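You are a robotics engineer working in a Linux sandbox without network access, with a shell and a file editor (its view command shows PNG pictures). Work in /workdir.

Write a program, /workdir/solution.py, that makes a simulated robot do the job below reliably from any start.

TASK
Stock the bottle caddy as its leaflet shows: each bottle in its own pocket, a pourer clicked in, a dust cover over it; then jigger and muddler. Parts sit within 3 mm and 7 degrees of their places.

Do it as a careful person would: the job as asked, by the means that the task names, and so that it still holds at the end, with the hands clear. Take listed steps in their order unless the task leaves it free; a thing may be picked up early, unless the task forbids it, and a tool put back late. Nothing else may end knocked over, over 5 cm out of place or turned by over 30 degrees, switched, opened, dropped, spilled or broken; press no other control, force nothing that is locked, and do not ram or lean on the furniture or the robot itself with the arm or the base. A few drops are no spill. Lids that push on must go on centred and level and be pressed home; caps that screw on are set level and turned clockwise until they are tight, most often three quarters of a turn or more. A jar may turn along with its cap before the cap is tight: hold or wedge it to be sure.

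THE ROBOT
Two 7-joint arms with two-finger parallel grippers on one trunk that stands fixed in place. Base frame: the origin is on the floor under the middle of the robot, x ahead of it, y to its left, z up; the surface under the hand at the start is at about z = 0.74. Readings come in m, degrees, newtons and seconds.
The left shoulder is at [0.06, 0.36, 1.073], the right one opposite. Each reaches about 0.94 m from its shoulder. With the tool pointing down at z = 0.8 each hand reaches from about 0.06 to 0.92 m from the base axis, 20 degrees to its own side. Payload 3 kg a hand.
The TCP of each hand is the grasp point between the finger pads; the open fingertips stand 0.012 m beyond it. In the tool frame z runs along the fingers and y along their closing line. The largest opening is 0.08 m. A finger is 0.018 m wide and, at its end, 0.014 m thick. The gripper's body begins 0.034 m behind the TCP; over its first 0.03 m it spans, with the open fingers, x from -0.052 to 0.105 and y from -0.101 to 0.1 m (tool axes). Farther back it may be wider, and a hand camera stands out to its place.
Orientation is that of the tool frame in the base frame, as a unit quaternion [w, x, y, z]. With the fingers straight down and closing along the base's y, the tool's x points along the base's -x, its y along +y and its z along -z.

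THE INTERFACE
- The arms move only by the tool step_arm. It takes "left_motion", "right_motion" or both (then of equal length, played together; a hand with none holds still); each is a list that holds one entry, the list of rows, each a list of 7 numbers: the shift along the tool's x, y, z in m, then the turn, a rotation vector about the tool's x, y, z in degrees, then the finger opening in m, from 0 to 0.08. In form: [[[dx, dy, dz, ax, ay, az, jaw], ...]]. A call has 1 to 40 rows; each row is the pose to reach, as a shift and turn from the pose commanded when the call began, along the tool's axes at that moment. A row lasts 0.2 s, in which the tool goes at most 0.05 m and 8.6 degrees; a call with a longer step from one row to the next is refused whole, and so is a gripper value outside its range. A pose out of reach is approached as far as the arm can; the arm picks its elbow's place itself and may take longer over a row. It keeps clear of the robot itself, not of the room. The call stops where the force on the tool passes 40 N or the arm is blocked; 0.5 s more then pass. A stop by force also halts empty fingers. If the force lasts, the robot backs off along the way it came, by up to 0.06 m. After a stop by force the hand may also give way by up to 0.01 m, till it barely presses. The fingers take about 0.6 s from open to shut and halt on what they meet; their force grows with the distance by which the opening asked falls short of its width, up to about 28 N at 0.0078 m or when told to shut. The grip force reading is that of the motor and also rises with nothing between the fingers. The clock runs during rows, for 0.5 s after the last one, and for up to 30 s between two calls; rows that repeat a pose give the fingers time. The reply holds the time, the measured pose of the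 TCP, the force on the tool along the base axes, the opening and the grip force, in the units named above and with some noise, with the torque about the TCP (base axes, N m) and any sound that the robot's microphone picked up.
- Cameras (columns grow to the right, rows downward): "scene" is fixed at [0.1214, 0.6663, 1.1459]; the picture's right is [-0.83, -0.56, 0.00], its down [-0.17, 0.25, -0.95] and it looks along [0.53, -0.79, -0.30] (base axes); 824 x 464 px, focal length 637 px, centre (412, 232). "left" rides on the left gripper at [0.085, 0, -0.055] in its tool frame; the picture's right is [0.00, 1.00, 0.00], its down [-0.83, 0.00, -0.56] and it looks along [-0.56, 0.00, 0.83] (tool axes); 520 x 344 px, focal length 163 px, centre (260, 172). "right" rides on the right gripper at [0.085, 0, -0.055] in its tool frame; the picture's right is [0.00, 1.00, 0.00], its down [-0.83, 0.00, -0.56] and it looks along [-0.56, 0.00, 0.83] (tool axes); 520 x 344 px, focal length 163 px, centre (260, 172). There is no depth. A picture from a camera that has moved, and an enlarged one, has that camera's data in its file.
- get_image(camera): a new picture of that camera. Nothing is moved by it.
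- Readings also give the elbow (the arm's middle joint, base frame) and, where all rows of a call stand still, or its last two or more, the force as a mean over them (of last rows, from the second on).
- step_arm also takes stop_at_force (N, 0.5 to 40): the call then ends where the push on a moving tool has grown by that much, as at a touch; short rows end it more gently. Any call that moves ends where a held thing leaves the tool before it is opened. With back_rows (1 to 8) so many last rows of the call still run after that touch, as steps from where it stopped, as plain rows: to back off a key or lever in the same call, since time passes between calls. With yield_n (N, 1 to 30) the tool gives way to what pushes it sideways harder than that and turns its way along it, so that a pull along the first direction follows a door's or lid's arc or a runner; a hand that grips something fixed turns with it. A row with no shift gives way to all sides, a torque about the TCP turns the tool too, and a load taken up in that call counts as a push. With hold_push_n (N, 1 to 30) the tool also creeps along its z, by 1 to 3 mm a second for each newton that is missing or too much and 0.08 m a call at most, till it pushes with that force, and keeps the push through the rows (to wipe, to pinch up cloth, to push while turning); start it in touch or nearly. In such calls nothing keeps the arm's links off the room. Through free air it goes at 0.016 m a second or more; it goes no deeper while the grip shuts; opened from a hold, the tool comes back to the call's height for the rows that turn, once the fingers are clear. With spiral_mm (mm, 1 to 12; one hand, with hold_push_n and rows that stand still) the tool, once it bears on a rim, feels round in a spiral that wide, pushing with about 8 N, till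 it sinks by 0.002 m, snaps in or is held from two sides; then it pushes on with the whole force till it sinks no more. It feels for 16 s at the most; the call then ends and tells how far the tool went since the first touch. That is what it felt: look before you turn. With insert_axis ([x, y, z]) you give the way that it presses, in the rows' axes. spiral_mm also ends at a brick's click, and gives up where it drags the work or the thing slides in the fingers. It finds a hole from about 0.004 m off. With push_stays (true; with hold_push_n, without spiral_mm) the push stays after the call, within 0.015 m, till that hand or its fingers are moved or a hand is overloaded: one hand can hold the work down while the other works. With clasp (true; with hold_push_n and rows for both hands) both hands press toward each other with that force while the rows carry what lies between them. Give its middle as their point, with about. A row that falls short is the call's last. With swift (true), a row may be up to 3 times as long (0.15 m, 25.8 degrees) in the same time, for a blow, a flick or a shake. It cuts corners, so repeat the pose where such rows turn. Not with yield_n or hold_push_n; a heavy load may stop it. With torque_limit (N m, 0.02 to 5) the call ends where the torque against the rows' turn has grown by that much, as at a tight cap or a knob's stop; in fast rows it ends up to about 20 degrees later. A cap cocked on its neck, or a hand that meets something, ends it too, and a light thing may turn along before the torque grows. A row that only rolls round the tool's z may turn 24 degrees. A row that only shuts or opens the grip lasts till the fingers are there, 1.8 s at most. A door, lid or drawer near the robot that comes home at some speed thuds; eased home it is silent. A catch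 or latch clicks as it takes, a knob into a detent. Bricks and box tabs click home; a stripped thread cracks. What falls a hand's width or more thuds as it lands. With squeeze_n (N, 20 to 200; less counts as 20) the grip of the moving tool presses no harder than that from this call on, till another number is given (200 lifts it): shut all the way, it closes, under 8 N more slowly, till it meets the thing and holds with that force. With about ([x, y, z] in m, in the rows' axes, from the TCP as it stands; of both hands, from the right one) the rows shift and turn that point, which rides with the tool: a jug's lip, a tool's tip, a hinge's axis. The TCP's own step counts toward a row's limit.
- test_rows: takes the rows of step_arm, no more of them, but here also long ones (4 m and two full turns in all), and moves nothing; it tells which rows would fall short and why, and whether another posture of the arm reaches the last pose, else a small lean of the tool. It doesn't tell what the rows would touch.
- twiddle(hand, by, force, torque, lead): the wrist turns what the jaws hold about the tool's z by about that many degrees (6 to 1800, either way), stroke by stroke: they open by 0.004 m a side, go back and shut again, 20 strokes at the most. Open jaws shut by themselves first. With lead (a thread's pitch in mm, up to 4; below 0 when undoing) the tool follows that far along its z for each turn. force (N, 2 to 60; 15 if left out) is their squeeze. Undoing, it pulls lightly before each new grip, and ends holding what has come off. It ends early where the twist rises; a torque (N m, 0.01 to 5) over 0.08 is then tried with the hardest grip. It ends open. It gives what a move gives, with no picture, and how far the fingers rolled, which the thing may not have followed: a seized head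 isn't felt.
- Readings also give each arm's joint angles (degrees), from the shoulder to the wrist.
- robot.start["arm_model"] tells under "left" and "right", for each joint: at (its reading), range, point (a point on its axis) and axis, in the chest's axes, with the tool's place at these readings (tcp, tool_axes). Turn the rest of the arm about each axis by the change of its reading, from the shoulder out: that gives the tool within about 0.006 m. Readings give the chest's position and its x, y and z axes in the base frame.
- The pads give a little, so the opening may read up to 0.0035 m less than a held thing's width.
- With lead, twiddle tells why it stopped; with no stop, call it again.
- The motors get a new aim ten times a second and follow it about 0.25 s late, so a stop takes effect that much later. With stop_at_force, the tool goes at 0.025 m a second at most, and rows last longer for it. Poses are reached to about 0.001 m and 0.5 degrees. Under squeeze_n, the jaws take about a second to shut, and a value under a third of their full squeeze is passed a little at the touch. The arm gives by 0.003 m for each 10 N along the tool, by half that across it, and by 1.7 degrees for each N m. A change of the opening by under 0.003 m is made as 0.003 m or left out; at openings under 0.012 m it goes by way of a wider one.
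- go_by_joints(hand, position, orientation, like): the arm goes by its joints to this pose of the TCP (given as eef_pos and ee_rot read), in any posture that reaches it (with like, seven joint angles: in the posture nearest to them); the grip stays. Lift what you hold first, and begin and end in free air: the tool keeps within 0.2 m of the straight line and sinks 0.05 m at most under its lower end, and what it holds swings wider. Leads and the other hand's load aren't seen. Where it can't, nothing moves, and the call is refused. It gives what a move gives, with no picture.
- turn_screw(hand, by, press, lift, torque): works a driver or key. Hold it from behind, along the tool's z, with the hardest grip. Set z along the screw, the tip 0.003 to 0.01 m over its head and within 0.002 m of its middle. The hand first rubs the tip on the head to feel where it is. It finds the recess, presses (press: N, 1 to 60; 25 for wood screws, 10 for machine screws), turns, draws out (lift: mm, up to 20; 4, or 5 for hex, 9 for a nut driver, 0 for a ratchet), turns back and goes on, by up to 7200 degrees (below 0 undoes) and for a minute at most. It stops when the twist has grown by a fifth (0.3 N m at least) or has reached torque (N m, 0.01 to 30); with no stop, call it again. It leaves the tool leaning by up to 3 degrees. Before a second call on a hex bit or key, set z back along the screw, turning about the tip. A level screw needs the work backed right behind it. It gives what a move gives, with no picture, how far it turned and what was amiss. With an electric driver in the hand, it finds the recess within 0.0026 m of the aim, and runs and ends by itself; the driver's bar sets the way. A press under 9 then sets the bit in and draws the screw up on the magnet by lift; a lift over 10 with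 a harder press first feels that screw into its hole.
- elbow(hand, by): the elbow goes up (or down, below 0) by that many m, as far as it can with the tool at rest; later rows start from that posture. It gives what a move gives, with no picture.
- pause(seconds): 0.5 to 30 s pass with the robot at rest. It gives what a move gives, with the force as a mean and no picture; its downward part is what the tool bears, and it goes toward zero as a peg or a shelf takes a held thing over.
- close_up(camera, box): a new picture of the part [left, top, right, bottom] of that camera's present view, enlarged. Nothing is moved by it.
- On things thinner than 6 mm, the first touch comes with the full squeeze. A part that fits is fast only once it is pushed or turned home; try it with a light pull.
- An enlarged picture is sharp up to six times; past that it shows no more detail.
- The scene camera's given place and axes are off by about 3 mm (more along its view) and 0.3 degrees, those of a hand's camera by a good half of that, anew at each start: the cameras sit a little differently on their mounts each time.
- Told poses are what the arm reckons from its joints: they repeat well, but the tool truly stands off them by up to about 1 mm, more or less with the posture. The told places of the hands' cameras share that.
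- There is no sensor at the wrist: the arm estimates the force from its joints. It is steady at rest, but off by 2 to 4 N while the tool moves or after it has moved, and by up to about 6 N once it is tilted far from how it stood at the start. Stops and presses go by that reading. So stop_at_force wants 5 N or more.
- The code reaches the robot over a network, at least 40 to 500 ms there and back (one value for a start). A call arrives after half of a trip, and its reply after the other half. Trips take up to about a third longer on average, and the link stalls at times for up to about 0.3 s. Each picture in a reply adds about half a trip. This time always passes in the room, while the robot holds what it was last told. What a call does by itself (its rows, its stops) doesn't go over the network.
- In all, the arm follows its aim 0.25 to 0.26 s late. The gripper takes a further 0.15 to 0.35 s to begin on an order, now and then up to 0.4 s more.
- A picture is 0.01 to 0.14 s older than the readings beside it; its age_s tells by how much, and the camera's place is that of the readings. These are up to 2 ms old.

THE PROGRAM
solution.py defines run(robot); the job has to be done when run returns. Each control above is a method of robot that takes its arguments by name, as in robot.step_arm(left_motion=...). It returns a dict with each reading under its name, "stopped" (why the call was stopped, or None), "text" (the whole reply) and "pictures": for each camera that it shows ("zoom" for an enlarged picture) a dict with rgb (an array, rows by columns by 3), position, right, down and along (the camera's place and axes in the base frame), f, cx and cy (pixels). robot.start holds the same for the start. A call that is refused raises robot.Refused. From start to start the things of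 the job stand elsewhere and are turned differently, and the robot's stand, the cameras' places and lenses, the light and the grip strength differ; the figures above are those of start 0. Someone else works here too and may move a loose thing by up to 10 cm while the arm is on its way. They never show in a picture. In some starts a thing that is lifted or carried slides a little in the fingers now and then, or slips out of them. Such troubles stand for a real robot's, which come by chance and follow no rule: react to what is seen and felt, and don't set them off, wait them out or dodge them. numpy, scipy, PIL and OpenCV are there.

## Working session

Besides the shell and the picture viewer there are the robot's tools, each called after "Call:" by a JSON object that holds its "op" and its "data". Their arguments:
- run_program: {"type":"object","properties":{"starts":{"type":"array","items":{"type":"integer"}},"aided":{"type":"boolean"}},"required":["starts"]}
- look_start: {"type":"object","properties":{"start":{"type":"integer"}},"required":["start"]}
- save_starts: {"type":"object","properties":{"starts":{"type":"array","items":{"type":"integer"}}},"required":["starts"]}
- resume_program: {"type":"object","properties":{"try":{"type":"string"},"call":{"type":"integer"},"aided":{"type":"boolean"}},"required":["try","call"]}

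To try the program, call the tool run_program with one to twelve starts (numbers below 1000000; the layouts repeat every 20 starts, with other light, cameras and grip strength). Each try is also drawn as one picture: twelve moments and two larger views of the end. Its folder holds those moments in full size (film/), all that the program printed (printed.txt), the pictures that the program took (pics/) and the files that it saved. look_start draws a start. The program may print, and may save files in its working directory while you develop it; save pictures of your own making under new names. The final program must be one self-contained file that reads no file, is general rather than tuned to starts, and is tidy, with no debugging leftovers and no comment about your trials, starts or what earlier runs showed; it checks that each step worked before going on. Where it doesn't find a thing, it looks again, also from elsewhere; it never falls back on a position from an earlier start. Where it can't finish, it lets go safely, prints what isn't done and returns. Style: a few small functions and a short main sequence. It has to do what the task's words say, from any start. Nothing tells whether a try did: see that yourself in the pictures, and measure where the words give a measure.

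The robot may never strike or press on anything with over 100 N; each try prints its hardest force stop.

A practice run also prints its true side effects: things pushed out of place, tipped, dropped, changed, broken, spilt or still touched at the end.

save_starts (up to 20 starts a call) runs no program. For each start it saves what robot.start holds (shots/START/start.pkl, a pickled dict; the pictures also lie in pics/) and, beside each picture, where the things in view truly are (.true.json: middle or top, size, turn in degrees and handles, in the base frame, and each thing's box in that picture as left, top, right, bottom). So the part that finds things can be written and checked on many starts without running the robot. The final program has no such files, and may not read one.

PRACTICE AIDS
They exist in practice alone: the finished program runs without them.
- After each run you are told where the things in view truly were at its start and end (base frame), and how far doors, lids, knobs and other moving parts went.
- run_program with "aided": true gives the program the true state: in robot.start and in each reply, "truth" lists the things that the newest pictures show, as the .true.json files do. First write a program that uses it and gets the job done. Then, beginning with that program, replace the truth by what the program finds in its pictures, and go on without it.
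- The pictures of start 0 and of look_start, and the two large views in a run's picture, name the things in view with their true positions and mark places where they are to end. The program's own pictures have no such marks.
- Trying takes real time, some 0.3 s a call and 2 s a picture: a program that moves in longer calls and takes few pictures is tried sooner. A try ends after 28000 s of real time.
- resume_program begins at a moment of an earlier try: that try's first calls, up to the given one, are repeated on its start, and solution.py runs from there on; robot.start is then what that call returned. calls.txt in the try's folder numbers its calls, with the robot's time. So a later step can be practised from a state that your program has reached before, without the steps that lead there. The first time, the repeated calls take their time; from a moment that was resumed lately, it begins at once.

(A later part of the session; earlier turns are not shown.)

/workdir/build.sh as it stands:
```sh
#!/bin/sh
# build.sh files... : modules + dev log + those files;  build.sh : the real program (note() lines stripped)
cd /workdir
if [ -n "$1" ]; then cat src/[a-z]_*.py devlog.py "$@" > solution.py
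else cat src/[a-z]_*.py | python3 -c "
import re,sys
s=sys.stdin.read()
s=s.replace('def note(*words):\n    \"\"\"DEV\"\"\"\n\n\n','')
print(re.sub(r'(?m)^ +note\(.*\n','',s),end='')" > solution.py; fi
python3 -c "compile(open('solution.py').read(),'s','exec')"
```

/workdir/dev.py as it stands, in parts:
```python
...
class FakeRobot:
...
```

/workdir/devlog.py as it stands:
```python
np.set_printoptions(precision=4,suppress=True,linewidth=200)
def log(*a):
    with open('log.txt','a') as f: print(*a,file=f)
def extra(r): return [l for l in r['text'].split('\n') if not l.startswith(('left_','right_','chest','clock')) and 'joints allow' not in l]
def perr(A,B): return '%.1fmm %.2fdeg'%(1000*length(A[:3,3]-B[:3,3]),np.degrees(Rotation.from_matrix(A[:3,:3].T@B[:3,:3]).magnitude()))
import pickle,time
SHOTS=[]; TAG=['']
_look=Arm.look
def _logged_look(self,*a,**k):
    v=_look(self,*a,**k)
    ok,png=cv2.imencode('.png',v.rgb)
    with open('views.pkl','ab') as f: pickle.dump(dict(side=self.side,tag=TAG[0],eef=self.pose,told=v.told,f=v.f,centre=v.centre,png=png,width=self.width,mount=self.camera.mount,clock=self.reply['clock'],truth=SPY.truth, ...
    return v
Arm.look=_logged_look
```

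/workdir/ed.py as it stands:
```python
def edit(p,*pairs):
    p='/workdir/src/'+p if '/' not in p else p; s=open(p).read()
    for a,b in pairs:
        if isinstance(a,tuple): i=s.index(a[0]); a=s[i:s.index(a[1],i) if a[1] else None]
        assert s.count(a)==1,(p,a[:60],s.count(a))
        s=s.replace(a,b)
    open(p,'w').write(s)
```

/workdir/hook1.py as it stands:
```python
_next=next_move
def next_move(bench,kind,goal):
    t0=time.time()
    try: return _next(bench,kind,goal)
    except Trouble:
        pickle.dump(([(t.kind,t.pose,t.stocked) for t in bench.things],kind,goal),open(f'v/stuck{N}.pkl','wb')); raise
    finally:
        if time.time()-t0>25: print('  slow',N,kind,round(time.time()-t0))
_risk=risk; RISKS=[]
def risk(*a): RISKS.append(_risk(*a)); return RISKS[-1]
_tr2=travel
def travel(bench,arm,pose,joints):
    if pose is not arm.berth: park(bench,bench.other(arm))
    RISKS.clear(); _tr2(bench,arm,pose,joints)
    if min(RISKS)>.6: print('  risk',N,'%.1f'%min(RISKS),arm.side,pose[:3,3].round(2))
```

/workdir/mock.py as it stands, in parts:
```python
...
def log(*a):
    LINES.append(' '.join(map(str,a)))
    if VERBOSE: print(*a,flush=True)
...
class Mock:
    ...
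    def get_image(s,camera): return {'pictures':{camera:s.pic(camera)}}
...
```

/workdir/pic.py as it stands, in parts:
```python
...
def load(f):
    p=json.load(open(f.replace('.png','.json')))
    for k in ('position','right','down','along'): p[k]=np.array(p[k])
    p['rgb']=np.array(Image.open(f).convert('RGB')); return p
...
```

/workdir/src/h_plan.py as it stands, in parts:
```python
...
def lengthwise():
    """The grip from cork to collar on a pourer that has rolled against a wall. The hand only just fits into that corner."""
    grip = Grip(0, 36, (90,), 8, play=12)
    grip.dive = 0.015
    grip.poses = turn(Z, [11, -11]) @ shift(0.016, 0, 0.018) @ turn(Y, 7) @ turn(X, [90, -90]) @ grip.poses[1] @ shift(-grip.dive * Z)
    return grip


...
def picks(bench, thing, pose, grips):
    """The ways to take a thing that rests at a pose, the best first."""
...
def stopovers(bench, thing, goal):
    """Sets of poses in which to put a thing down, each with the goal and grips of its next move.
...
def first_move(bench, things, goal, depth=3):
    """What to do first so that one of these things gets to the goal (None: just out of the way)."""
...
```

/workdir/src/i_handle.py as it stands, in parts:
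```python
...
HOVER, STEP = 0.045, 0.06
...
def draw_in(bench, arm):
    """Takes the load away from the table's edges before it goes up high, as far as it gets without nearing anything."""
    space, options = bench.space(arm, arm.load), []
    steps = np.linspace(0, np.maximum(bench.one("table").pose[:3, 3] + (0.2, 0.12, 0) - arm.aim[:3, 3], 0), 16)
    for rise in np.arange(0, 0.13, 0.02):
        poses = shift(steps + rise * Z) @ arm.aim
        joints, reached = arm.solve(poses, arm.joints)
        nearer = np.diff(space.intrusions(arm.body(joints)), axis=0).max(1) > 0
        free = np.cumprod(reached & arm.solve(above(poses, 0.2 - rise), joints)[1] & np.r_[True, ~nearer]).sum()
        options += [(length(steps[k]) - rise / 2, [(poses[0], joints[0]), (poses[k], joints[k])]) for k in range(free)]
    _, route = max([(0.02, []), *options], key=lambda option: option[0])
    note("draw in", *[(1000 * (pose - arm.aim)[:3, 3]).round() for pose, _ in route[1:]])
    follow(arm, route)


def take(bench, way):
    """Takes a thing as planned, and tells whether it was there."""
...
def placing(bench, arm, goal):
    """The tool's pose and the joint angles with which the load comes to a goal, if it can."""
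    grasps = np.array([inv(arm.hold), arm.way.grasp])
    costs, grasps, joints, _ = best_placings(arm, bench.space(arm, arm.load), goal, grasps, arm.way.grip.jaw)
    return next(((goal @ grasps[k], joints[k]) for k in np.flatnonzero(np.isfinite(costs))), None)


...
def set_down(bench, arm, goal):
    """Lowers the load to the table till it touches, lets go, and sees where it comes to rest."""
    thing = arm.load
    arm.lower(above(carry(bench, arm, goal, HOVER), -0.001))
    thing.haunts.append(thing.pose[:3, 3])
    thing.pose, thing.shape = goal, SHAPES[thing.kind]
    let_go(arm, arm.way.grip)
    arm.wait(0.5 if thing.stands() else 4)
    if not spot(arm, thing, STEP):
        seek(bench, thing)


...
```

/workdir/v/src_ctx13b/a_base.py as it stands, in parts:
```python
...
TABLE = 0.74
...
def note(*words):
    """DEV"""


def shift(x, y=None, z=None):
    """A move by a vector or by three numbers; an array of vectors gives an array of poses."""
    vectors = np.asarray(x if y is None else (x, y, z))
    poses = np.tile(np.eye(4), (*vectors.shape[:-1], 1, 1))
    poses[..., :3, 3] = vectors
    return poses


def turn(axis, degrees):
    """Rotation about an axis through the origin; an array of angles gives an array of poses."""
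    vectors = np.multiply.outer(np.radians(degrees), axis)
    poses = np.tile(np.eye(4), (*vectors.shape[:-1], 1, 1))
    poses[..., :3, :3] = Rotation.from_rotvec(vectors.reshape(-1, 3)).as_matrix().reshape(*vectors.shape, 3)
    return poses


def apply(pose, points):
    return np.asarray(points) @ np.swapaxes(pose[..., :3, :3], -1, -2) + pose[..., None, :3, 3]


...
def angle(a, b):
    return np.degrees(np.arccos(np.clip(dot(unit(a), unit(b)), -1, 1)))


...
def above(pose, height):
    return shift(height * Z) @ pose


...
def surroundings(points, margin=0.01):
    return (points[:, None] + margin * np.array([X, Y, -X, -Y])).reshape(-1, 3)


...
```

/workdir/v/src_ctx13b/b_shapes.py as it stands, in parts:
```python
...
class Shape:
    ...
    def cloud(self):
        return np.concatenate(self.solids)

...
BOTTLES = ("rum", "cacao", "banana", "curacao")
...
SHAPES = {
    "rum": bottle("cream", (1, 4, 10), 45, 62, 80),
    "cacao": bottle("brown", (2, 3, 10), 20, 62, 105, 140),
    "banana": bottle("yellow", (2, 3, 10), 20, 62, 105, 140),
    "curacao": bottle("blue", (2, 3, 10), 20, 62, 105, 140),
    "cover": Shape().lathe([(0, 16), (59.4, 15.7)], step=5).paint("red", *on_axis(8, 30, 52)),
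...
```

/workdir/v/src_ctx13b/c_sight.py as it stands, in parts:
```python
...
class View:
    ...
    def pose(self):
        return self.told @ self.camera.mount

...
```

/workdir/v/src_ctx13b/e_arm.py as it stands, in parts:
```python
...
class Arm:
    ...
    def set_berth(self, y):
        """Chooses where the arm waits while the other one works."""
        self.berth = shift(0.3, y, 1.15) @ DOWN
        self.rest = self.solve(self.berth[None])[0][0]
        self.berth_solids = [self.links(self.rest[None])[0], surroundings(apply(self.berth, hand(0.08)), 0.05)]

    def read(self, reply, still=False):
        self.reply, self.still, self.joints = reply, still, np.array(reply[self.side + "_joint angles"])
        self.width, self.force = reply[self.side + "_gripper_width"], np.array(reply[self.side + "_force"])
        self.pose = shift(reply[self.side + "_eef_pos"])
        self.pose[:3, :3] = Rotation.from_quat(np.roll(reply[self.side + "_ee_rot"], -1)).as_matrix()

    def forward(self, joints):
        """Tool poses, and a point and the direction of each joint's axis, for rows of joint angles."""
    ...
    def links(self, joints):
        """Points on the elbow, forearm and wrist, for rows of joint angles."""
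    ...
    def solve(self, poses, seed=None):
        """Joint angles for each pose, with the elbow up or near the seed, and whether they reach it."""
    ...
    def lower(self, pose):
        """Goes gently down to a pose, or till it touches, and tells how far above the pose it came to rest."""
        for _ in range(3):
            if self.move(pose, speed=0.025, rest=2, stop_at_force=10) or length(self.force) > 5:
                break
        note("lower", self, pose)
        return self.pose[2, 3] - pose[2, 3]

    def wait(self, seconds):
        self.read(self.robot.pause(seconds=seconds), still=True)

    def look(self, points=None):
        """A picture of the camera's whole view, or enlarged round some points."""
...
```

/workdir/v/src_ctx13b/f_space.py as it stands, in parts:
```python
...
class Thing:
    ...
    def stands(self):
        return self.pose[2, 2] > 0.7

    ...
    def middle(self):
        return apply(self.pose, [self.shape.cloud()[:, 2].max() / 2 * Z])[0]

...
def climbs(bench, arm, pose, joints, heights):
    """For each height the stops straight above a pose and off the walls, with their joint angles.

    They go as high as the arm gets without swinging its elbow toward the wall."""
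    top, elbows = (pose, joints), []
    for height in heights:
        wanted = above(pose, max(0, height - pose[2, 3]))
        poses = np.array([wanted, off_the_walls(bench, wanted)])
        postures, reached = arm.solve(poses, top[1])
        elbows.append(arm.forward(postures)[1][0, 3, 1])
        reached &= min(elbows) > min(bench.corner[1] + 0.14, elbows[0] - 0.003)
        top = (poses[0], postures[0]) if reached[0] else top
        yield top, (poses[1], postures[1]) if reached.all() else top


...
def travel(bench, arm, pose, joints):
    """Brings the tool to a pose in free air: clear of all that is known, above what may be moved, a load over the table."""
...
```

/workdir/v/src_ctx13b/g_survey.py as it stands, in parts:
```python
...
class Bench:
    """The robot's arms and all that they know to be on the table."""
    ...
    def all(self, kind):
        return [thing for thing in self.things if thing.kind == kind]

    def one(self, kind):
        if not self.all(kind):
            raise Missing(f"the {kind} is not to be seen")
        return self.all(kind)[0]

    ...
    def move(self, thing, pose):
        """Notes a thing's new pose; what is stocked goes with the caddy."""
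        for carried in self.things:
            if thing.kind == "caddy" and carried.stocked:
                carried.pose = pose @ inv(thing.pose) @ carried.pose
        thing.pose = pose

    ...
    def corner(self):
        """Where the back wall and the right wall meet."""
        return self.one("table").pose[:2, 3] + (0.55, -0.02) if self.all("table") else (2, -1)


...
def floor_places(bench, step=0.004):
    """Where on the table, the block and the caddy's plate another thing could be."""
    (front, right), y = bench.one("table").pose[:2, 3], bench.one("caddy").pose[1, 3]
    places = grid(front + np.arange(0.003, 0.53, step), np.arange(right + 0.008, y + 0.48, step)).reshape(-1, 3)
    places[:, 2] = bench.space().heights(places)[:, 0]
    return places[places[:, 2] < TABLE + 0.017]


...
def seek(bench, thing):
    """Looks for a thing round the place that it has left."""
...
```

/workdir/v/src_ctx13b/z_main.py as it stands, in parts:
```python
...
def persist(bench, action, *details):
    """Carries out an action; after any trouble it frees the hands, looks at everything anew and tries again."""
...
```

```bash
cd /workdir && for s in 340 347 345 354 352 357; do echo == $s; grep -v "^  see\|^END" runs/048_start$s/log.txt | sed -E 's/^EXC.*(.{60})$/EXC \1/' | cut -c1-170; done; cat t46.py | head -20
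```

```text
== 340
#81 t82 SHIFT>0.53,-0.58 pourer [ 0.562 -0.528] right cost10.4 w36 tilt8
    spot 0.27 e[-1.4 -0.4 0.5] tilt90.1/90 yaw-171/-171
  MOVED 98 pourer [ 0.601 -0.521  0.753] by 2 tilt 87
    closed 33.1/36
    draw in [ 0. 65. 60.]
    lower 4.1 F [ 1. -1. -1.] stop
  laid tilt 35 [ 1. -1. -1.]
EXC thing.kind} is gone") <run_path>.Trouble: the pourer is gone
== 347
  inspect 82 pourer [ 0.871 -0.371  0.752]
    spot 0.25 e[0.8 -0.9 0.4] tilt90.0/90 yaw32/-148
    spot 0.25 e[0.8 -0.9 0.5] tilt90.0/90 yaw32/-148
    spot 0.26 e[0.6 -0.8 0.8] tilt90.0/90 yaw-148/-148
#94 t125 SHIFT>0.81,-0.53 pourer [ 0.857 -0.467] right cost11.4 w36 tilt27
    spot 0.22 e[1.4 0.7 -0.8] tilt90.0/90 yaw29/-61
    closed 33.1/36
    draw in
  laid tilt 35 [-3. -2.  5.]
  inspect 146 pourer [ 0.863 -0.408  0.751]
    spot 0.02 e[-8.3 -38.2 -1.2] tilt106.0/90 yaw123/-148
    spot 0.23 e[0.5 -1.1 1.2] tilt90.0/90 yaw-149/-148
  refuted pourer
EXC thing.kind} is gone") <run_path>.Trouble: the pourer is gone
== 345
  inspect 81 pourer [ 0.631 -0.428  0.75 ]
    spot 0.19 e[0.3 0.5 1.0] tilt88.7/90 yaw-67/110
    spot 0.19 e[0.3 0.5 1.0] tilt88.7/90 yaw-67/110
    spot 0.21 e[0.1 0.3 1.8] tilt90.0/90 yaw-70/110
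EXC is W[0].thing and w.grasp[2,1]*x.grasp[2,1]>0) StopIteration
== 354
  inspect 74 pourer [ 0.657 -0.581  0.753]
    spot 0.23 e[2.2 0.6 1.7] tilt89.8/90 yaw33/124
    spot 0.23 e[2.2 0.6 1.7] tilt89.8/90 yaw33/124
    spot 0.23 e[1.9 0.5 2.5] tilt89.8/90 yaw33/124
EXC blockers and w.arm is a] IndexError: list index out of range
== 352
EXC is W[0].thing and w.grasp[2,1]*x.grasp[2,1]>0) StopIteration
== 357
  inspect 81 pourer [ 0.429 -0.134  0.752]
    spot 0.27 e[0.5 0.4 0.8] tilt90.0/90 yaw170/-10
    spot 0.27 e[0.4 0.3 0.8] tilt88.8/90 yaw173/-10
    spot 0.27 e[0.5 0.4 0.8] tilt90.0/90 yaw170/-10
EXC is W[0].thing and w.grasp[2,1]*x.grasp[2,1]>0) StopIteration
"""t46 start x y z [max] : crops of recorded views round a point"""
exec(open('dev.py').read())
R=records(last(int(sys.argv[1]))); c=np.array([float(x) for x in sys.argv[2:5]]); ims=[]
lo,hi=(int(x) for x in sys.argv[5:7])
for i,r in enumerate(R):
    if not lo<=r['n']<=hi: continue
    v=mkview(r); px,ins=v.project(c[None])
    if not ins[0]: continue
    s=v.f/length(c-v.pose[:3,3])*.075
    if s<25: continue
    im=cv2.getRectSubPix(v.rgb,(int(2*s),int(2*s)),tuple(map(float,px[0]))); im=cv2.resize(im,(240,240),interpolation=cv2.INTER_CUBIC)
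    cv2.putText(im,'%d n%d %s'%(i,r['n'],r['side'][0]),(3,14),0,.5,(255,0,255),1); cv2.circle(im,(120,120),3,(0,255,0),1); ims.append(im)
print(len(ims)); tile(ims[:24],6,240)
```

```bash
cd /workdir && cat > /tmp/e4.py <<'E'
from ed import edit
edit('g_survey.py',('np.arange(right + 0.008, y + 0.48, step)','np.arange(right - 0.008, y + 0.48, step)'),
('''"""Where on the table, the block and the caddy's plate another thing could be."""''','''"""Where another thing could be: on the table, the block and the caddy's plate, or in the gap along the wall."""'''))
E
PYTHONPATH=. python3 /tmp/e4.py; cat > probe8.py <<'E'
# dev probe: lays a pourer into the wall groove, then recovers it
def shift_it(b,things):
    way=first_move(b,things,None); note('plan',way,False)
    if not take(b,way): seek(b,way.thing); return
    if way.grip.dive: way.arm.look(surroundings(apply(way.arm.pose@way.arm.hold,way.thing.shape.cloud())))
    set_down(b,way.arm,way.goal); return way.thing
def _run(robot):
    b=Bench(robot); persist(b,list_steps); g=lengthwise(); a=b.arms[0]; f=b.one('table').pose[0,3]
    for _ in range(5):
        W=[w for p in b.all('pourer') for w in picks(b,p,p.pose,[g]) if w.arm is a and angle((p.pose@w.grasp)[:3,2],-Z)<45]
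        O=[]
        for p in {w.thing for w in W}:
            for dx in np.arange(.06,.40,.04):
                for yaw in (0,180):
                    P=shift(f+dx,b.corner[1]+.0135,TABLE+.012)@turn(Z,yaw)@shift(-.037,0,0)@turn(Y,90)
                    O+=[(len({*x.blockers,*w.blockers})+abs(dx-.22)+abs(angle((P@x.grasp)[:3,2],-Z)-56)/15,x._replace(goal=P),w) for x in picks(b,p,P,[g]) if x.arm is a for w in W if w.thing is p and w.grasp[2,1]*x.grasp[2,1]>0]
        _,put,way=min(O,key=lambda o:o[0])
        if not put.blockers+way.blockers: break
        shift_it(b,put.blockers+way.blockers)
    note('plan',way._replace(goal=put.goal),False)
    if not take(b,way): log('moved away'); return
    p=way.thing
    T=put.goal@put.grasp; travel(b,a,above(T,HOVER),put.joints); a.lower(T); a.lower(T@shift(g.dive*Z)); log('  laid tilt %.0f'%angle(T[:3,2],-Z),a.force.round(0))
    a.move(a.pose,jaw=g.jaw,rest=2); a.load=None; a.move(T); a.move(above(T,HOVER+STEP)); a.wait(3)
    p.pose,p.shape=put.goal,SHAPES['pourer']
    if 'MOCK' not in globals(): p.pose=shift(.01,.03,0)@put.goal; seek(b,p)
    for k in range(4):
        p=min(b.all('pourer'),key=lambda t:t.middle()[1]); log('  wall gap %.1f z %.1f'%(1000*(p.middle()[1]-b.corner[1]),1000*(p.middle()[2]-TABLE)))
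        try:
            if shift_it(b,[p]) is p: log('DONE'); break
        except Trouble as t:
            note('trouble',t)
            if 'hold' not in str(t): break
E
(echo "MOCK=1"; cat probe8.py) > /tmp/hook8.py; export OMP_NUM_THREADS=1 OPENBLAS_NUM_THREADS=1
(HOOK=/tmp/hook8.py timeout 200 python3 mock.py "[0,5,12,17]" > o1.txt 2>&1 &) ; HOOK=/tmp/hook8.py timeout 200 python3 mock.py "[2,3,9,10]" > o2.txt 2>&1; sleep 8; cat o1.txt o2.txt | cut -c1-300
```

```text
0  (pouw36>0.50,-0.59)R10<140,51,100> (pouw36>0.57,0.13)R18<39,113,100> END calls 59 clock 0.0 real 18 MB 231
5  (mudw22>0.58,0.09)R3 (pouw36>0.60,-0.54)R12<102,0,60> (pouw36>0.59,0.18)R23<0,113,60> END calls 85 clock 0.0 real 41 MB 252
12  (covw32>0.58,0.15)R4<74,54,20> (pouw36>0.54,-0.54)R10<70,0,20> (pouw36>0.50,-0.27)R16<39,118,80> END calls 91 clock 0.0 real 33 MB 265
2  (pouw36>0.58,-0.53)R12 (pouw36>0.56,0.11)R20<0,113,100> END calls 59 clock 0.0 real 19 MB 231
3  (pouw36>0.47,-0.54)R11<83,63,100> (pouw36>0.68,0.06)R17<119,118,100> END calls 63 clock 0.0 real 18 MB 262
9  (mudw22>0.54,0.01)R3 (pouw36>0.70,-0.64)R11<0,36,20> (pouw36>0.44,-0.10)R14<0,98,20> END calls 83 clock 0.0 real 43 MB 267
10  (covw32>0.53,-0.02)R4<0,71,60> (pouw36>0.67,-0.59)R11<51,0,40> (pouw36>0.61,-0.26)R18<0,113,100> END calls 91 clock 0.0 real 35 MB 287
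```

```bash
cd /workdir && pkill -f mock.py; ./build.sh devrun.py probe8.py
```

```text
(no output)
```

Call:
{"op": "run_program", "data": {"starts": [340,342,343,350], "aided": true}}

```text
start 340: the program ran to its end; ended at 256 s after 163 calls; force stops 1, the hardest at 40 N; side effects: none; picture: runs/049_start340/film.png
truly, at the start (base frame, m): bottle caddy middle [0.592, -0.16, 0.765], turned -90.0 degrees; white rum bottle middle [0.752, 0.222, 0.82], turned 124.0 degrees; dust cover middle [0.462, -0.141, 0.77], turned -13.0 degrees; cacao liqueur bottle middle [0.663, 0.102, 0.82], turned -60.0 degrees; dust cover middle [0.481, -0.298, 0.77], turned -10.0 degrees; banana liqueur bottle middle [0.547, 0.073, 0.82], turned 111.0 degrees; dust cover middle [0.676, -0.506, 0.77], turned -34.0 degrees; blue curacao bottle middle [0.401, -0.04, 0.82], turned 56.0 degrees; dust cover middle [0.406, -0.189, 0.77], turned 71.0 degrees; brass jigger middle [0.432, 0.121, 0.777], turned -76.0 degrees; beech muddler middle [0.599, -0.403, 0.817], turned -82.0 degrees; pourer middle [0.421, -0.529, 0.752], turned 146.0 degrees; pourer middle [0.379, -0.371, 0.752], turned -21.0 degrees; pourer middle [0.387, -0.298, 0.752], turned 168.0 degrees; pourer middle [0.599, -0.521, 0.752], turned -171.0 degrees; pourer drying block middle [0.54, -0.411, 0.76], turned -82.0 degrees
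truly, at the end (base frame, m): bottle caddy middle [0.592, -0.16, 0.765], turned -90.0 degrees; white rum bottle middle [0.752, 0.222, 0.82], turned 124.0 degrees; dust cover middle [0.462, -0.141, 0.77], turned -13.0 degrees; cacao liqueur bottle middle [0.663, 0.102, 0.82], turned -60.0 degrees; dust cover middle [0.481, -0.298, 0.77], turned -10.0 degrees; banana liqueur bottle middle [0.547, 0.073, 0.82], turned 111.0 degrees; dust cover middle [0.676, -0.506, 0.77], turned -34.0 degrees; blue curacao bottle middle [0.401, -0.04, 0.82], turned 56.0 degrees; dust cover middle [0.406, -0.189, 0.77], turned 71.0 degrees; brass jigger middle [0.432, 0.121, 0.777], turned -76.0 degrees; beech muddler middle [0.599, -0.403, 0.817], turned -82.0 degrees; pourer middle [0.587, 0.16, 0.752], turned -39.0 degrees; pourer middle [0.379, -0.371, 0.752], turned -21.0 degrees; pourer middle [0.387, -0.298, 0.752], turned 168.0 degrees; pourer middle [0.599, -0.521, 0.752], turned -171.0 degrees; cream charger middle [0.58, 0.28, 0.782], turned -90.0 degrees

start 342: the program ran to its end; ended at 310 s after 184 calls; force stops 0; side effects: none; picture: runs/049_start342/film.png
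truly, at the start (base frame, m): bottle caddy middle [0.648, -0.097, 0.765], turned -87.0 degrees; white rum bottle middle [0.624, 0.192, 0.82], turned 2.0 degrees; dust cover middle [0.514, -0.084, 0.77], turned -98.0 degrees; cacao liqueur bottle middle [0.505, 0.01, 0.82], turned -61.0 degrees; dust cover middle [0.459, -0.181, 0.77], turned -27.0 degrees; banana liqueur bottle middle [0.47, 0.085, 0.82], turned 82.0 degrees; dust cover middle [0.82, -0.348, 0.77], turned 116.0 degrees; blue curacao bottle middle [0.698, 0.125, 0.82], turned 106.0 degrees; dust cover middle [0.503, -0.258, 0.77], turned -74.0 degrees; brass jigger middle [0.495, 0.212, 0.777], turned -135.0 degrees; beech muddler middle [0.695, -0.365, 0.817], turned -90.0 degrees; pourer middle [0.421, -0.436, 0.752], turned -12.0 degrees; pourer middle [0.429, -0.381, 0.752], turned -64.0 degrees; pourer middle [0.541, -0.328, 0.753], turned -154.0 degrees; pourer middle [0.637, -0.467, 0.752], turned 98.0 degrees; pourer drying block middle [0.635, -0.365, 0.76], turned -90.0 degrees
truly, at the end (base frame, m): bottle caddy middle [0.648, -0.097, 0.765], turned -87.0 degrees; white rum bottle middle [0.624, 0.192, 0.82], turned 2.0 degrees; dust cover middle [0.514, -0.084, 0.77], turned -98.0 degrees; cacao liqueur bottle middle [0.505, 0.01, 0.82], turned -61.0 degrees; dust cover middle [0.459, -0.181, 0.77], turned -27.0 degrees; banana liqueur bottle middle [0.47, 0.085, 0.82], turned 82.0 degrees; dust cover middle [0.82, -0.348, 0.77], turned 116.0 degrees; blue curacao bottle middle [0.698, 0.125, 0.82], turned 106.0 degrees; dust cover middle [0.503, -0.258, 0.77], turned -74.0 degrees; brass jigger middle [0.495, 0.212, 0.777], turned -135.0 degrees; beech muddler middle [0.695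, -0.365, 0.817], turned -90.0 degrees; pourer middle [0.421, -0.436, 0.752], turned -12.0 degrees; pourer middle [0.429, -0.381, 0.752], turned -64.0 degrees; pourer middle [0.541, -0.328, 0.753], turned -154.0 degrees; pourer middle [0.505, 0.128, 0.753], turned -1.0 degrees; cream charger middle [0.51, 0.33, 0.782], turned -90.0 degrees

start 343: the program ran to its end; ended at 371 s after 210 calls; force stops 0; side effects: none; picture: runs/049_start343/film.png
truly, at the start (base frame, m): bottle caddy middle [0.655, -0.107, 0.765], turned -91.0 degrees; white rum bottle middle [0.434, 0.075, 0.82], turned -137.0 degrees; dust cover middle [0.434, -0.339, 0.77], turned 152.0 degrees; cacao liqueur bottle middle [0.554, 0.102, 0.82], turned -93.0 degrees; dust cover middle [0.476, -0.202, 0.77], turned -38.0 degrees; banana liqueur bottle middle [0.667, 0.17, 0.82], turned -61.0 degrees; dust cover middle [0.42, -0.206, 0.77], turned -102.0 degrees; blue curacao bottle middle [0.513, -0.077, 0.82], turned 135.0 degrees; dust cover middle [0.759, -0.418, 0.77], turned 80.0 degrees; brass jigger middle [0.517, 0.196, 0.777], turned 156.0 degrees; beech muddler middle [0.63, -0.376, 0.817], turned -81.0 degrees; pourer middle [0.63, -0.436, 0.762], turned 113.0 degrees; pourer middle [0.423, -0.266, 0.752], turned 36.0 degrees; pourer middle [0.532, -0.484, 0.752], turned -177.0 degrees; pourer middle [0.531, -0.231, 0.752], turned 108.0 degrees; cream charger middle [0.63, 0.33, 0.782], turned -90.0 degrees
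truly, at the end (base frame, m): bottle caddy middle [0.655, -0.107, 0.765], turned -91.0 degrees; white rum bottle middle [0.434, 0.075, 0.82], turned -137.0 degrees; dust cover middle [0.434, -0.339, 0.77], turned 152.0 degrees; cacao liqueur bottle middle [0.554, 0.102, 0.82], turned -93.0 degrees; dust cover middle [0.476, -0.202, 0.77], turned -38.0 degrees; banana liqueur bottle middle [0.667, 0.17, 0.82], turned -61.0 degrees; dust cover middle [0.42, -0.206, 0.77], turned -102.0 degrees; blue curacao bottle middle [0.513, -0.077, 0.82], turned 135.0 degrees; dust cover middle [0.759, -0.418, 0.77], turned 80.0 degrees; brass jigger middle [0.517, 0.196, 0.777], turned 156.0 degrees; beech muddler middle [0.63, -0.376, 0.817], turned -81.0 degrees; pourer middle [0.63, -0.436, 0.762], turned 113.0 degrees; pourer middle [0.423, -0.266, 0.752], turned 36.0 degrees; pourer middle [0.707, 0.074, 0.752], turned -48.0 degrees; pourer middle [0.531, -0.231, 0.752], turned 108.0 degrees; caddy leaflet middle [0.844, -0.11, 0.873], turned -90.0 degrees

start 350: the program ran to its end; ended at 265 s after 135 calls; force stops 1, the hardest at 40 N; side effects: none; picture: runs/049_start350/film.png
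truly, at the start (base frame, m): bottle caddy middle [0.692, -0.16, 0.765], turned -90.0 degrees; white rum bottle middle [0.567, 0.042, 0.82], turned 46.0 degrees; dust cover middle [0.479, -0.283, 0.77], turned 92.0 degrees; cacao liqueur bottle middle [0.71, 0.053, 0.82], turned 70.0 degrees; dust cover middle [0.529, -0.459, 0.77], turned 116.0 degrees; banana liqueur bottle middle [0.566, -0.187, 0.82], turned -20.0 degrees; dust cover middle [0.539, -0.088, 0.77], turned 72.0 degrees; blue curacao bottle middle [0.695, 0.168, 0.82], turned 77.0 degrees; dust cover middle [0.652, -0.53, 0.77], turned 151.0 degrees; brass jigger middle [0.572, 0.131, 0.777], turned -68.0 degrees; beech muddler middle [0.744, -0.407, 0.817], turned -78.0 degrees; pourer middle [0.473, -0.522, 0.752], turned 94.0 degrees; pourer middle [0.541, -0.35, 0.752], turned -58.0 degrees; pourer middle [0.738, -0.498, 0.752], turned 143.0 degrees; pourer middle [0.58, -0.277, 0.752], turned 1.0 degrees; cream charger middle [0.64, 0.28, 0.782], turned -90.0 degrees
truly, at the end (base frame, m): bottle caddy middle [0.695, -0.159, 0.765], turned -89.0 degrees; white rum bottle middle [0.567, 0.042, 0.82], turned 46.0 degrees; dust cover middle [0.479, -0.283, 0.77], turned 92.0 degrees; cacao liqueur bottle middle [0.71, 0.053, 0.82], turned 70.0 degrees; dust cover middle [0.529, -0.459, 0.77], turned 116.0 degrees; banana liqueur bottle middle [0.566, -0.187, 0.82], turned -20.0 degrees; dust cover middle [0.539, -0.088, 0.77], turned 72.0 degrees; blue curacao bottle middle [0.695, 0.168, 0.82], turned 77.0 degrees; dust cover middle [0.652, -0.53, 0.77], turned 151.0 degrees; brass jigger middle [0.572, 0.131, 0.777], turned -68.0 degrees; beech muddler middle [0.652, 0.103, 0.808],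 turned 116.0 degrees; pourer middle [0.473, -0.522, 0.752], turned 94.0 degrees; pourer middle [0.541, -0.35, 0.752], turned -58.0 degrees; pourer middle [0.738, -0.498, 0.752], turned 143.0 degrees; pourer middle [0.585, -0.327, 0.753], turned 92.0 degrees; pourer drying block middle [0.685, -0.42, 0.76], turned -78.0 degrees
```

```bash
cd /workdir && for s in 340 342 343 350; do echo == $s; grep -v "^  see [^p]\|^END" runs/049_start$s/log.txt | sed -n '/laid/,$p' | sed -E 's/^EXC.*(.{90})$/EXC \1/' | cut -c1-150; done
```

```text
== 340
  laid tilt 56 [0. 0. 0.]
  see pourer 0.17 MB 550
  wall gap 11.3 z 12.0
#129 t184 SHIFT>0.57,0.14 pourer [ 0.497 -0.587] right cost18.1 w36 tilt56
    spot 0.26 e[-1.3 1.0 2.3] tilt90.0/88 yaw-179/124
  ! 144 step_arm stopped in row 1 (right hand): the force on the tool passed its limit at 40 N (the readings are from after the stop); the commanded p
  MOVED 144 pourer [ 0.528 -0.585  0.751] by 7 tilt 85
    closed 10.9/36
    draw in [ 37. 113. 100.]
    lower 5.6 F [-1. -1.  0.] stop
    spot 0.26 e[-1.4 -0.7 1.2] tilt90.0/90 yaw-130/-39
DONE
== 342
  laid tilt 56 [ 2.  4. -3.]
  see pourer 0.22 MB 555
  wall gap 12.1 z 11.9
#130 t212 SHIFT>0.54,0.17 pourer [ 0.588 -0.538] right cost20.0 w36 tilt56
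    spot 0.24 e[0.7 1.5 0.9] tilt90.0/88 yaw-179/93
  MOVED 145 pourer [ 0.628 -0.536  0.751] by 3 tilt 87
    closed 33.0/36
    draw in [  0. 114. 100.]
    lower 2.1 F [-2.  1.  4.] 
  MOVED 158 pourer [0.504 0.128 0.753] by 18 tilt 90
    spot 0.02 e[27.4 3.4 -0.5] tilt90.0/90 yaw-75/-1
  see pourer 0.14 MB 555
  inspect 177 pourer [0.506 0.129 0.751]
  see pourer 0.18 MB 555
    spot 0.26 e[0.6 1.0 -0.2] tilt90.0/90 yaw-89/-1
    spot 0.26 e[0.6 1.0 -0.2] tilt90.0/90 yaw91/-1
    spot 0.26 e[0.6 1.0 0.1] tilt90.0/90 yaw89/-1
DONE
== 343
  laid tilt 56 [-1.  0.  2.]
  see pourer 0.14 MB 554
  inspect 144 pourer [ 0.5   -0.537  0.75 ]
  see pourer 0.19 MB 554
    spot 0.26 e[-1.2 1.2 2.6] tilt90.0/88 yaw179/111
    spot 0.26 e[-1.2 1.2 2.6] tilt90.0/88 yaw178/111
    spot 0.26 e[-1.0 0.8 2.0] tilt90.1/88 yaw179/111
  wall gap 12.2 z 12.6
#158 t254 SHIFT>0.68,0.07 pourer [ 0.466 -0.536] right cost17.6 w36 tilt35
    spot 0.26 e[-0.8 0.8 1.4] tilt90.0/88 yaw-0/111
  MOVED 175 pourer [ 0.496 -0.536  0.752] by 8 tilt 83
    closed 11.0/36
    draw in [110. 111. 100.]
    spot 0.05 e[6.3 11.1 0.6] tilt90.0/90 yaw49/-48
  see pourer 0.25 MB 554
DONE
== 350
```

```bash
cd /workdir && grep -v "^  see\|^END" runs/049_start350/log.txt | sed -E 's/^EXC.*(.{90})$/EXC \1/' | cut -c1-170
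```

```text
  inspect 82 pourer [ 0.735 -0.501  0.753]
    spot 0.26 e[-0.2 1.1 2.1] tilt90.0/90 yaw143/143
    spot 0.18 e[-3.6 1.8 -2.6] tilt106.0/90 yaw139/143
    spot 0.27 e[-0.2 1.1 2.4] tilt90.0/90 yaw143/143
#95 t141 SHIFT>0.65,0.10 muddler [ 0.744 -0.407] right cost3.7 w22 tilt15
    spot 0.38 e[0.3 0.6 0.5] tilt0.0/0
    closed 21.3/22
    draw in
  MOVED 116 beech muddler [0.652 0.103 0.808] by 518 tilt 0
    spot 0.39 e[-1.1 0.2 -0.5] tilt0.0/0
#121 t221 SHIFT>0.79,-0.58 pourer [ 0.617 -0.276] right cost10.7 w36 tilt8
    spot 0.25 e[-0.0 0.4 0.9] tilt90.0/90 yaw1/1
    lower 3.9 F [ 1. -1.  8.] 
  ! 134 step_arm stopped in row 1 (right hand): the force on the tool passed its limit at 40 N (the readings are from after the stop); the commanded pose is now the me
  MOVED 134 bottle caddy [ 0.695 -0.159  0.765] by 3 tilt 0
  MOVED 134 pourer [ 0.586 -0.277  0.755] by 7 tilt 80
    closed 21.9/36
EXC slipped out of the fingers") <run_path>.Trouble: the pourer has slipped out of the fingers
```

```bash
cd /workdir && cat > /tmp/e5.py <<'E'
from ed import edit
edit('h_plan.py',('''    grip.dive = 0.015
    grip.poses = turn(Z, [11, -11]) @ shift(0.016, 0, 0.018) @ turn(Y, 7) @ turn(X, [90, -90]) @ grip.poses[1] @ shift(-grip.dive * Z)
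''','''    grip.poses = turn(Z, [11, -11]) @ shift(0.031, 0, 0.016) @ turn(Y, 7) @ turn(X, [90, -90]) @ grip.poses[1]
    grip.dive = 0.0165
'''))
E
PYTHONPATH=. python3 /tmp/e5.py; cat > solution.py <<'E'
def run(robot):
    print(robot.start.get("stopped"), robot.start["text"][:700])
    robot.get_image(camera="right")
E
sed -n 553,562p runs/047_start403/calls.txt | tr '\n' ';'
export OMP_NUM_THREADS=1 OPENBLAS_NUM_THREADS=1; (HOOK=hook3.py timeout 400 python3 mock.py "[3]" v > o1.txt 2>&1 &)
```

```text
553 981.1 s step_arm;554 982.2 s pause;555 982.3 s close_up;556 983.9 s step_arm;557 986.7 s step_arm;558 988.8 s step_arm;559 990.8 s step_arm;560 993.1 s step_arm;561 994.7 s pause;562 997.5 s step_arm;
```

Call:
{"op": "resume_program", "data": {"try": "047_start403", "call": 560}}

```text
start 403: the program ran to its end; ended at 993 s after 1 calls; force stops 0; side effects: bc pourer is still touched; picture: runs/050_start403/film.png
truly, at the start (base frame, m): bottle caddy middle [0.655, -0.107, 0.765], turned -91.0 degrees; white rum bottle middle [0.434, 0.075, 0.82], turned -137.0 degrees; dust cover middle [0.434, -0.339, 0.77], turned 152.0 degrees; cacao liqueur bottle middle [0.554, 0.101, 0.82], turned -93.0 degrees; dust cover middle [0.476, -0.202, 0.77], turned -38.0 degrees; banana liqueur bottle middle [0.667, 0.17, 0.82], turned -61.0 degrees; dust cover middle [0.42, -0.206, 0.77], turned -102.0 degrees; blue curacao bottle middle [0.513, -0.077, 0.82], turned 135.0 degrees; dust cover middle [0.758, -0.419, 0.77], turned 80.0 degrees; brass jigger middle [0.517, 0.196, 0.777], turned 156.0 degrees; beech muddler middle [0.63, -0.376, 0.817], turned -81.0 degrees; pourer middle [0.629, -0.436, 0.762], turned 113.0 degrees;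 pourer middle [0.423, -0.266, 0.752], turned 36.0 degrees; pourer middle [0.531, -0.484, 0.752], turned -177.0 degrees; pourer middle [0.531, -0.231, 0.752], turned 108.0 degrees; pourer drying block middle [0.571, -0.386, 0.76], turned -81.0 degrees
truly, at the end (base frame, m): bottle caddy middle [0.655, -0.107, 0.765], turned -91.0 degrees; white rum bottle middle [0.696, 0.003, 0.836], turned -138.0 degrees; dust cover middle [0.434, -0.339, 0.77], turned 152.0 degrees; cacao liqueur bottle middle [0.694, -0.072, 0.836], turned -34.0 degrees; dust cover middle [0.465, -0.152, 0.77], turned -37.0 degrees; banana liqueur bottle middle [0.693, -0.144, 0.836], turned 43.0 degrees; dust cover middle [0.42, -0.206, 0.77], turned -102.0 degrees; blue curacao bottle middle [0.69, -0.22, 0.836], turned 134.0 degrees; dust cover middle [0.758, -0.419, 0.77], turned 80.0 degrees; brass jigger middle [0.517, 0.196, 0.777], turned 156.0 degrees; beech muddler middle [0.63, -0.376, 0.817], turned -81.0 degrees; pourer middle [0.694, -0.072, 0.931], turned -91.0 degrees; pourer middle [0.693, -0.144, 0.931], turned -91.0 degrees; pourer middle [0.531, -0.484, 0.911], turned -93.0 degrees; pourer middle [0.696, 0.003, 0.931], turned -91.0 degrees; pourer drying block middle [0.571, -0.386, 0.76], turned -81.0 degrees
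stopped in row 6 (right hand): the arm was blocked (forearm on something outside); the commanded pose is now the measured one clock: 993.1
left_eef_pos: [0.3005, 0.4997, 1.1499]
left_ee_rot: [-0.001, 0.0, 1.0, 0.001]
left_force: [1.5, 0.9, 0.6]
left_moment: [-0.03, 0.19, -0.04]
left_gripper_width: 0.0389
left_grip_force: 0.0
left_joint angles: [-30.7, -52.7, 0.4, 150.9, 0.3, 81.8, -30.4]
left_elbow: [-0.1129, 0.2568, 1.33]
right_eef_pos: [0.5091, -0.48, 0.9156]
right_ee_rot: [0.113, 0.487, 0.864, -0.064]
right_force: [1.2, -1.8, -0.9]
right_moment: [0.05, 0.11, 0.09]
right_gripper_width: 0.0365
right_grip_force: 23.9
right_joint angles: [67.9, -8.5, -84.3, 148.1, -42.3, 27.7, 78.7]
right_elbow: [0.1217, -0.4269, 1.387]
right joints allow a turn about the tool's z of: [40.0, -300.0]
the right forearm leant on someth
```

```bash
cd /workdir && cat > t83.py <<'E'
import sys; sys.argv=sys.argv[:1]
exec(open('t54.py').read())
b=Bench(FakeRobot(3)); b.things=[Thing(k,P) for k,P in pickle.load(open(f'v/things3.pkl','rb')) if k not in BOTTLES+('pourer',)]
a=b.arms[0]; a.set_berth(max(b.corner[1]+.17,-.5)); print(b.corner,a.low,a.high)
T=shift(0.5091,-0.48,0.9156); T[:3,:3]=Rotation.from_quat(np.roll([0.113,0.487,0.864,-0.064],-1)).as_matrix()
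q=np.array([[67.9,-8.5,-84.3,148.1,-42.3,27.7,78.7]]); t,p,ax=a.forward(q); print(t[0,:3,3],p[0,3],a.links(q)[0][:,1].min(),T[:3,2])
q,ok=a.solve(above(T,-.16)[None]); q0=q.copy()
for dz in np.arange(-.16,.101,.005):
    q,ok=a.solve(above(T,dz)[None],q)
    if round(dz*1000)%20==0: print('%.3f'%(T[2,3]+dz),q[0].round(),ok,a.forward(q)[1][0,3].round(3),'%.3f'%a.links(q)[0][:,1].min())
q,_=a.solve(above(T,-.115)[None],q0)
for top,off in climbs(b,a,above(T,-.115),q[0],np.arange(.8,1.1,.03)): print(top[0][:3,3].round(3),top[1].round(),off[0][:3,3].round(3),off[1].round())
E
python3 t83.py; cat hook3.py; grep -A12 "0.5.*-0.48" o1.txt | cut -c1-150 | head -16; tail -1 o1.txt | tail -c 100
```

```text
[ 0.952  -0.5501] [-154.  -89. -154.   34. -154.  -23. -201.] [154.  89. 154. 164. 154. 169. 111.]
[ 0.5094 -0.4799  0.9161] [ 0.1217 -0.4267  1.3867] -0.5436133221160941 [ 0.1329 -0.2205 -0.9663]
0.756 [ 15.  30. -24. 146.   4.  -4.  50.] [ True] [ 0.286 -0.334  1.308] -0.507
0.776 [ 18.  27. -27. 148.   3.  -1.  50.] [ True] [ 0.27  -0.332  1.322] -0.507
0.796 [ 22.  23. -31. 149.   3.   2.  50.] [ True] [ 0.253 -0.329  1.335] -0.507
0.816 [ 26.  20. -36. 150.   1.   4.  50.] [ True] [ 0.235 -0.328  1.347] -0.507
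0.836 [ 32.  17. -42. 150.  -2.   7.  52.] [ True] [ 0.217 -0.328  1.358] -0.507
0.856 [ 38.  13. -49. 151.  -6.  11.  54.] [ True] [ 0.198 -0.332  1.368] -0.507
0.876 [ 44.   9. -57. 151. -12.  14.  59.] [ True] [ 0.177 -0.343  1.377] -0.507
0.896 [ 50.   4. -64. 150. -22.  19.  65.] [ True] [ 0.154 -0.364  1.386] -0.507
0.916 [ 51.  -3. -66. 149. -32.  24.  72.] [ True] [ 0.13  -0.394  1.39 ] -0.515
0.936 [ 48.  -9. -64. 148. -38.  30.  75.] [ True] [ 0.107 -0.419  1.391] -0.536
0.956 [ 46. -14. -61. 147. -41.  35.  77.] [ True] [ 0.088 -0.436  1.389] -0.553
0.976 [ 45. -18. -59. 146. -42.  40.  77.] [ True] [ 0.071 -0.449  1.387] -0.565
0.996 [ 44. -21. -56. 145. -43.  44.  77.] [ True] [ 0.057 -0.458  1.384] -0.575
1.016 [ 43. -24. -54. 144. -42.  48.  77.] [ True] [ 0.045 -0.466  1.382] -0.582
[ 0.509 -0.48   0.801] [ 23.  23. -32. 149.   3.   2.  50.] [ 0.509 -0.41   0.801] [ 38.  23. -37. 150.   4.   4.  58.]
[ 0.509 -0.48   0.83 ] [ 30.  18. -41. 150.  -0.   7.  51.] [ 0.509 -0.41   0.83 ] [ 46.  18. -47. 152.   1.   9.  60.]
[ 0.509 -0.48   0.86 ] [ 40.  13. -52. 151.  -6.  11.  54.] [ 0.509 -0.41   0.86 ] [ 56.  13. -59. 152.  -8.  13.  65.]
[ 0.509 -0.48   0.89 ] [ 51.   6. -65. 151. -17.  17.  62.] [ 0.509 -0.41   0.89 ] [ 68.   4. -73. 151. -24.  20.  76.]
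[ 0.509 -0.48   0.89 ] [ 51.   6. -65. 151. -17.  17.  62.] [ 0.509 -0.48   0.89 ] [ 51.   6. -65. 151. -17.  17.  62.]
[ 0.509 -0.48   0.89 ] [ 51.   6. -65. 151. -17.  17.  62.] [ 0.509 -0.48   0.89 ] [ 51.   6. -65. 151. -17.  17.  62.]
[ 0.509 -0.48   0.89 ] [ 51.   6. -65. 151. -17.  17.  62.] [ 0.509 -0.48   0.89 ] [ 51.   6. -65. 151. -17.  17.  62.]
[ 0.509 -0.48   0.89 ] [ 51.   6. -65. 151. -17.  17.  62.] [ 0.509 -0.48   0.89 ] [ 51.   6. -65. 151. -17.  17.  62.]
[ 0.509 -0.48   0.89 ] [ 51.   6. -65. 151. -17.  17.  62.] [ 0.509 -0.48   0.89 ] [ 51.   6. -65. 151. -17.  17.  62.]
[ 0.509 -0.48   0.89 ] [ 51.   6. -65. 151. -17.  17.  62.] [ 0.509 -0.48   0.89 ] [ 51.   6. -65. 151. -17.  17.  62.]
[ 0.509 -0.48   0.89 ] [ 51.   6. -65. 151. -17.  17.  62.] [ 0.509 -0.48   0.89 ] [ 51.   6. -65. 151. -17.  17.  62.]
exec(open('hook1.py').read())
CLEAR=[9,9]
def wallgap(a,q):
    b=BENCH[0]
    if not b.all('table'): return
    L=apply(inv(b.one('table').pose),a.links(q).reshape(-1,3)); return min(L[:,1].min()+.018,.55-L[:,0].max())
def step_arm(s,**k):
    side='left' if 'left_motion' in k else 'right'; a=s.arms[side]; rows=np.array(k[side+'_motion'][0]); P=a.pose
    d=np.diff(np.r_[np.zeros((1,7)),rows],axis=0); assert len(rows)<=40 and length(d[:,:3]).max()<=.05 and length(d[:,3:6]).max()<=8.6
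    Q=[]
    for r in rows[np.unique(np.linspace(0,len(rows)-1,2+int(length(rows[-1,:3])/.02+length(rows[-1,3:6])/15)).astype(int))]:
        a.pose=P@shift(r[:3])@turn(r[3:6],1); q,ok=a.solve(a.pose[None],a.joints); a.joints=q[0]; Q.append(q[0])
    g=wallgap(a,np.array(Q)); CLEAR[0]=min(CLEAR[0],g)
    if g<.002: print('  wall',N,side,'%.0f'%(g*1000),P[:3,3].round(2),a.pose[:3,3].round(2),a.joints.round(0))
    if not ok[0] and k.get('stop_at_force',0)<30: log('SHORT',side,a.pose[:3,3].round(3),q[0].round(0))
    a.width=rows[-1,6] or WIDTH[0]
    if k.get('stop_at_force',0)>30: return s.reply('heard: snap')
    return s.reply()
Mock.step_arm=step_arm
_sl=swinglog
def swinglog(a,q):
    g=wallgap(a,np.linspace(a.joints,q,20)); CLEAR[1]=min(CLEAR[1],g); _sl(a,q)
    if g<.002: print('  wallswing',N,a.side,'%.0f'%(g*1000),a.joints.round(0),q.round(0))
_r3=run
def run(robot):
    CLEAR[:]=9,9; _r3(robot); log('END clear',np.round(np.multiply(CLEAR,1000)))
    spot 0.20 @0.533,-0.486,0.753 tilt90.0
    closed 39.0/39
    draw in [ 84.  67. 120.]
     swing r [-19.  20.  39. -27.  16.   5. -56.] off 0.04 sink 0.00 [ 0.69 -0.15  1.08]
     swing r [-19.  20.  39. -27.  16.   5. -56.] off 0.01 sink 0.00 [0.65 0.13 1.01]
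    spot 0.20 @0.642,0.150,0.752 tilt90.0
#417 t0 STOCK pourer [0.668 0.124] right cost2.9 w25 tilt30
     swing r [ 15.  11.  -9. -20. -35.  24. -38.] off 0.01 sink 0.01 [0.65 0.14 0.95]
    spot 0.20 @0.642,0.150,0.752 tilt90.0
    closed 25.0/25
    draw in
     swing r [-25. -21.   6.  36.  53. -20. -14.] off 0.02 sink 0.01 [0.68 0.01 1.06]
     swing r [-25. -21.   6.  36.  53. -20. -14.] off 0.02 sink 0.00 [ 0.69 -0.22  1.07]
21,0,0> coR2<156,0,80> jiR0<86,0,0> muR0 END calls 659 clock 0.0 real 90 MB 364 END clear [11. 16.]
```

```bash
cd /workdir && cat > /tmp/e6.py <<'E'
from ed import edit
edit('f_space.py',('''    They go as high as the arm gets without swinging its elbow toward the wall."""''','''    They go as high as the arm gets without swinging its elbow more than halfway to the wall."""'''),
('''        reached &= min(elbows) > min(bench.corner[1] + 0.14, elbows[0] - 0.003)
''','''        reached &= elbows[0] - min(elbows) < max(0.003, (elbows[0] - bench.corner[1] - 0.135) / 2)
'''))
edit('i_handle.py',('''    for rise in np.arange(0, 0.13, 0.02):
        poses = shift(steps + rise * Z) @ arm.aim
        joints, reached = arm.solve(poses, arm.joints)
''','''    for (top, posture), _ in climbs(bench, arm, arm.aim, arm.joints, arm.aim[2, 3] + np.arange(0, 0.13, 0.02)):
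        rise, poses = top[2, 3] - arm.aim[2, 3], shift(steps) @ top
        joints, reached = arm.solve(poses, posture)
'''))
E
PYTHONPATH=. python3 /tmp/e6.py; export OMP_NUM_THREADS=1 OPENBLAS_NUM_THREADS=1
(HOOK=hook3.py timeout 420 python3 mock.py "[3,5,4,17]" > o1.txt 2>&1 &) ; HOOK=hook3.py timeout 420 python3 mock.py "[2,12,6,7]" > o2.txt 2>&1; sleep 2; grep -v slow o1.txt o2.txt | sed -E 's/^o..txt://; s/^([0-9]+) .*(trouble.{50}|SHORT.{40}|EXC.{200}).*END clear/\1 \2/; s/^([0-9]+) .*END clear/\1/' | cut -c1-300
```

```text
  risk 3 0.8 right [ 0.51 -0.48  0.86]
3 [12. 48.]
5 [13. 29.]
4 [32. 29.]
17 [43. 49.]
2 [14. 14.]
12 [24. 39.]
6 [31. 36.]
```

```bash
cd /workdir && pkill -f mock.py; ./build.sh && grep -n ".\{131,\}" solution.py | cut -c1-160; cp solution.py v/solution_051.py; cp -r src v/src_ctx13c
```

```text
1530:    goals = itertools.chain([arm.load.pose] * int(arm.load.stands()), *(stops for stops, _, _ in stopovers(bench, arm.load, None)))
```

```bash
cd /workdir && cat > /tmp/e7.py <<'E'
from ed import edit
edit('i_handle.py',('''    goals = itertools.chain([arm.load.pose] * int(arm.load.stands()), *(stops for stops, _, _ in stopovers(bench, arm.load, None)))
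    set_down(bench, arm, next((goal for goal in goals if placing(bench, arm, goal)), arm.load.pose))
''','''    thing = arm.load
    goals = itertools.chain([thing.pose] if thing.stands() else [], *(stops for stops, _, _ in stopovers(bench, thing, None)))
    set_down(bench, arm, next((goal for goal in goals if placing(bench, arm, goal)), thing.pose))
'''))
E
PYTHONPATH=. python3 /tmp/e7.py; ./build.sh && cp solution.py v/solution_051.py && grep -n -A6 "^def put_back" solution.py
```

```text
1528:def put_back(bench, arm):
1529-    """Puts the load back where it stood, or else at a free place: a lying thing might roll off near an edge."""
1530-    thing = arm.load
1531-    goals = itertools.chain([thing.pose] if thing.stands() else [], *(stops for stops, _, _ in stopovers(bench, thing, None)))
1532-    set_down(bench, arm, next((goal for goal in goals if placing(bench, arm, goal)), thing.pose))
1533-
1534-
```

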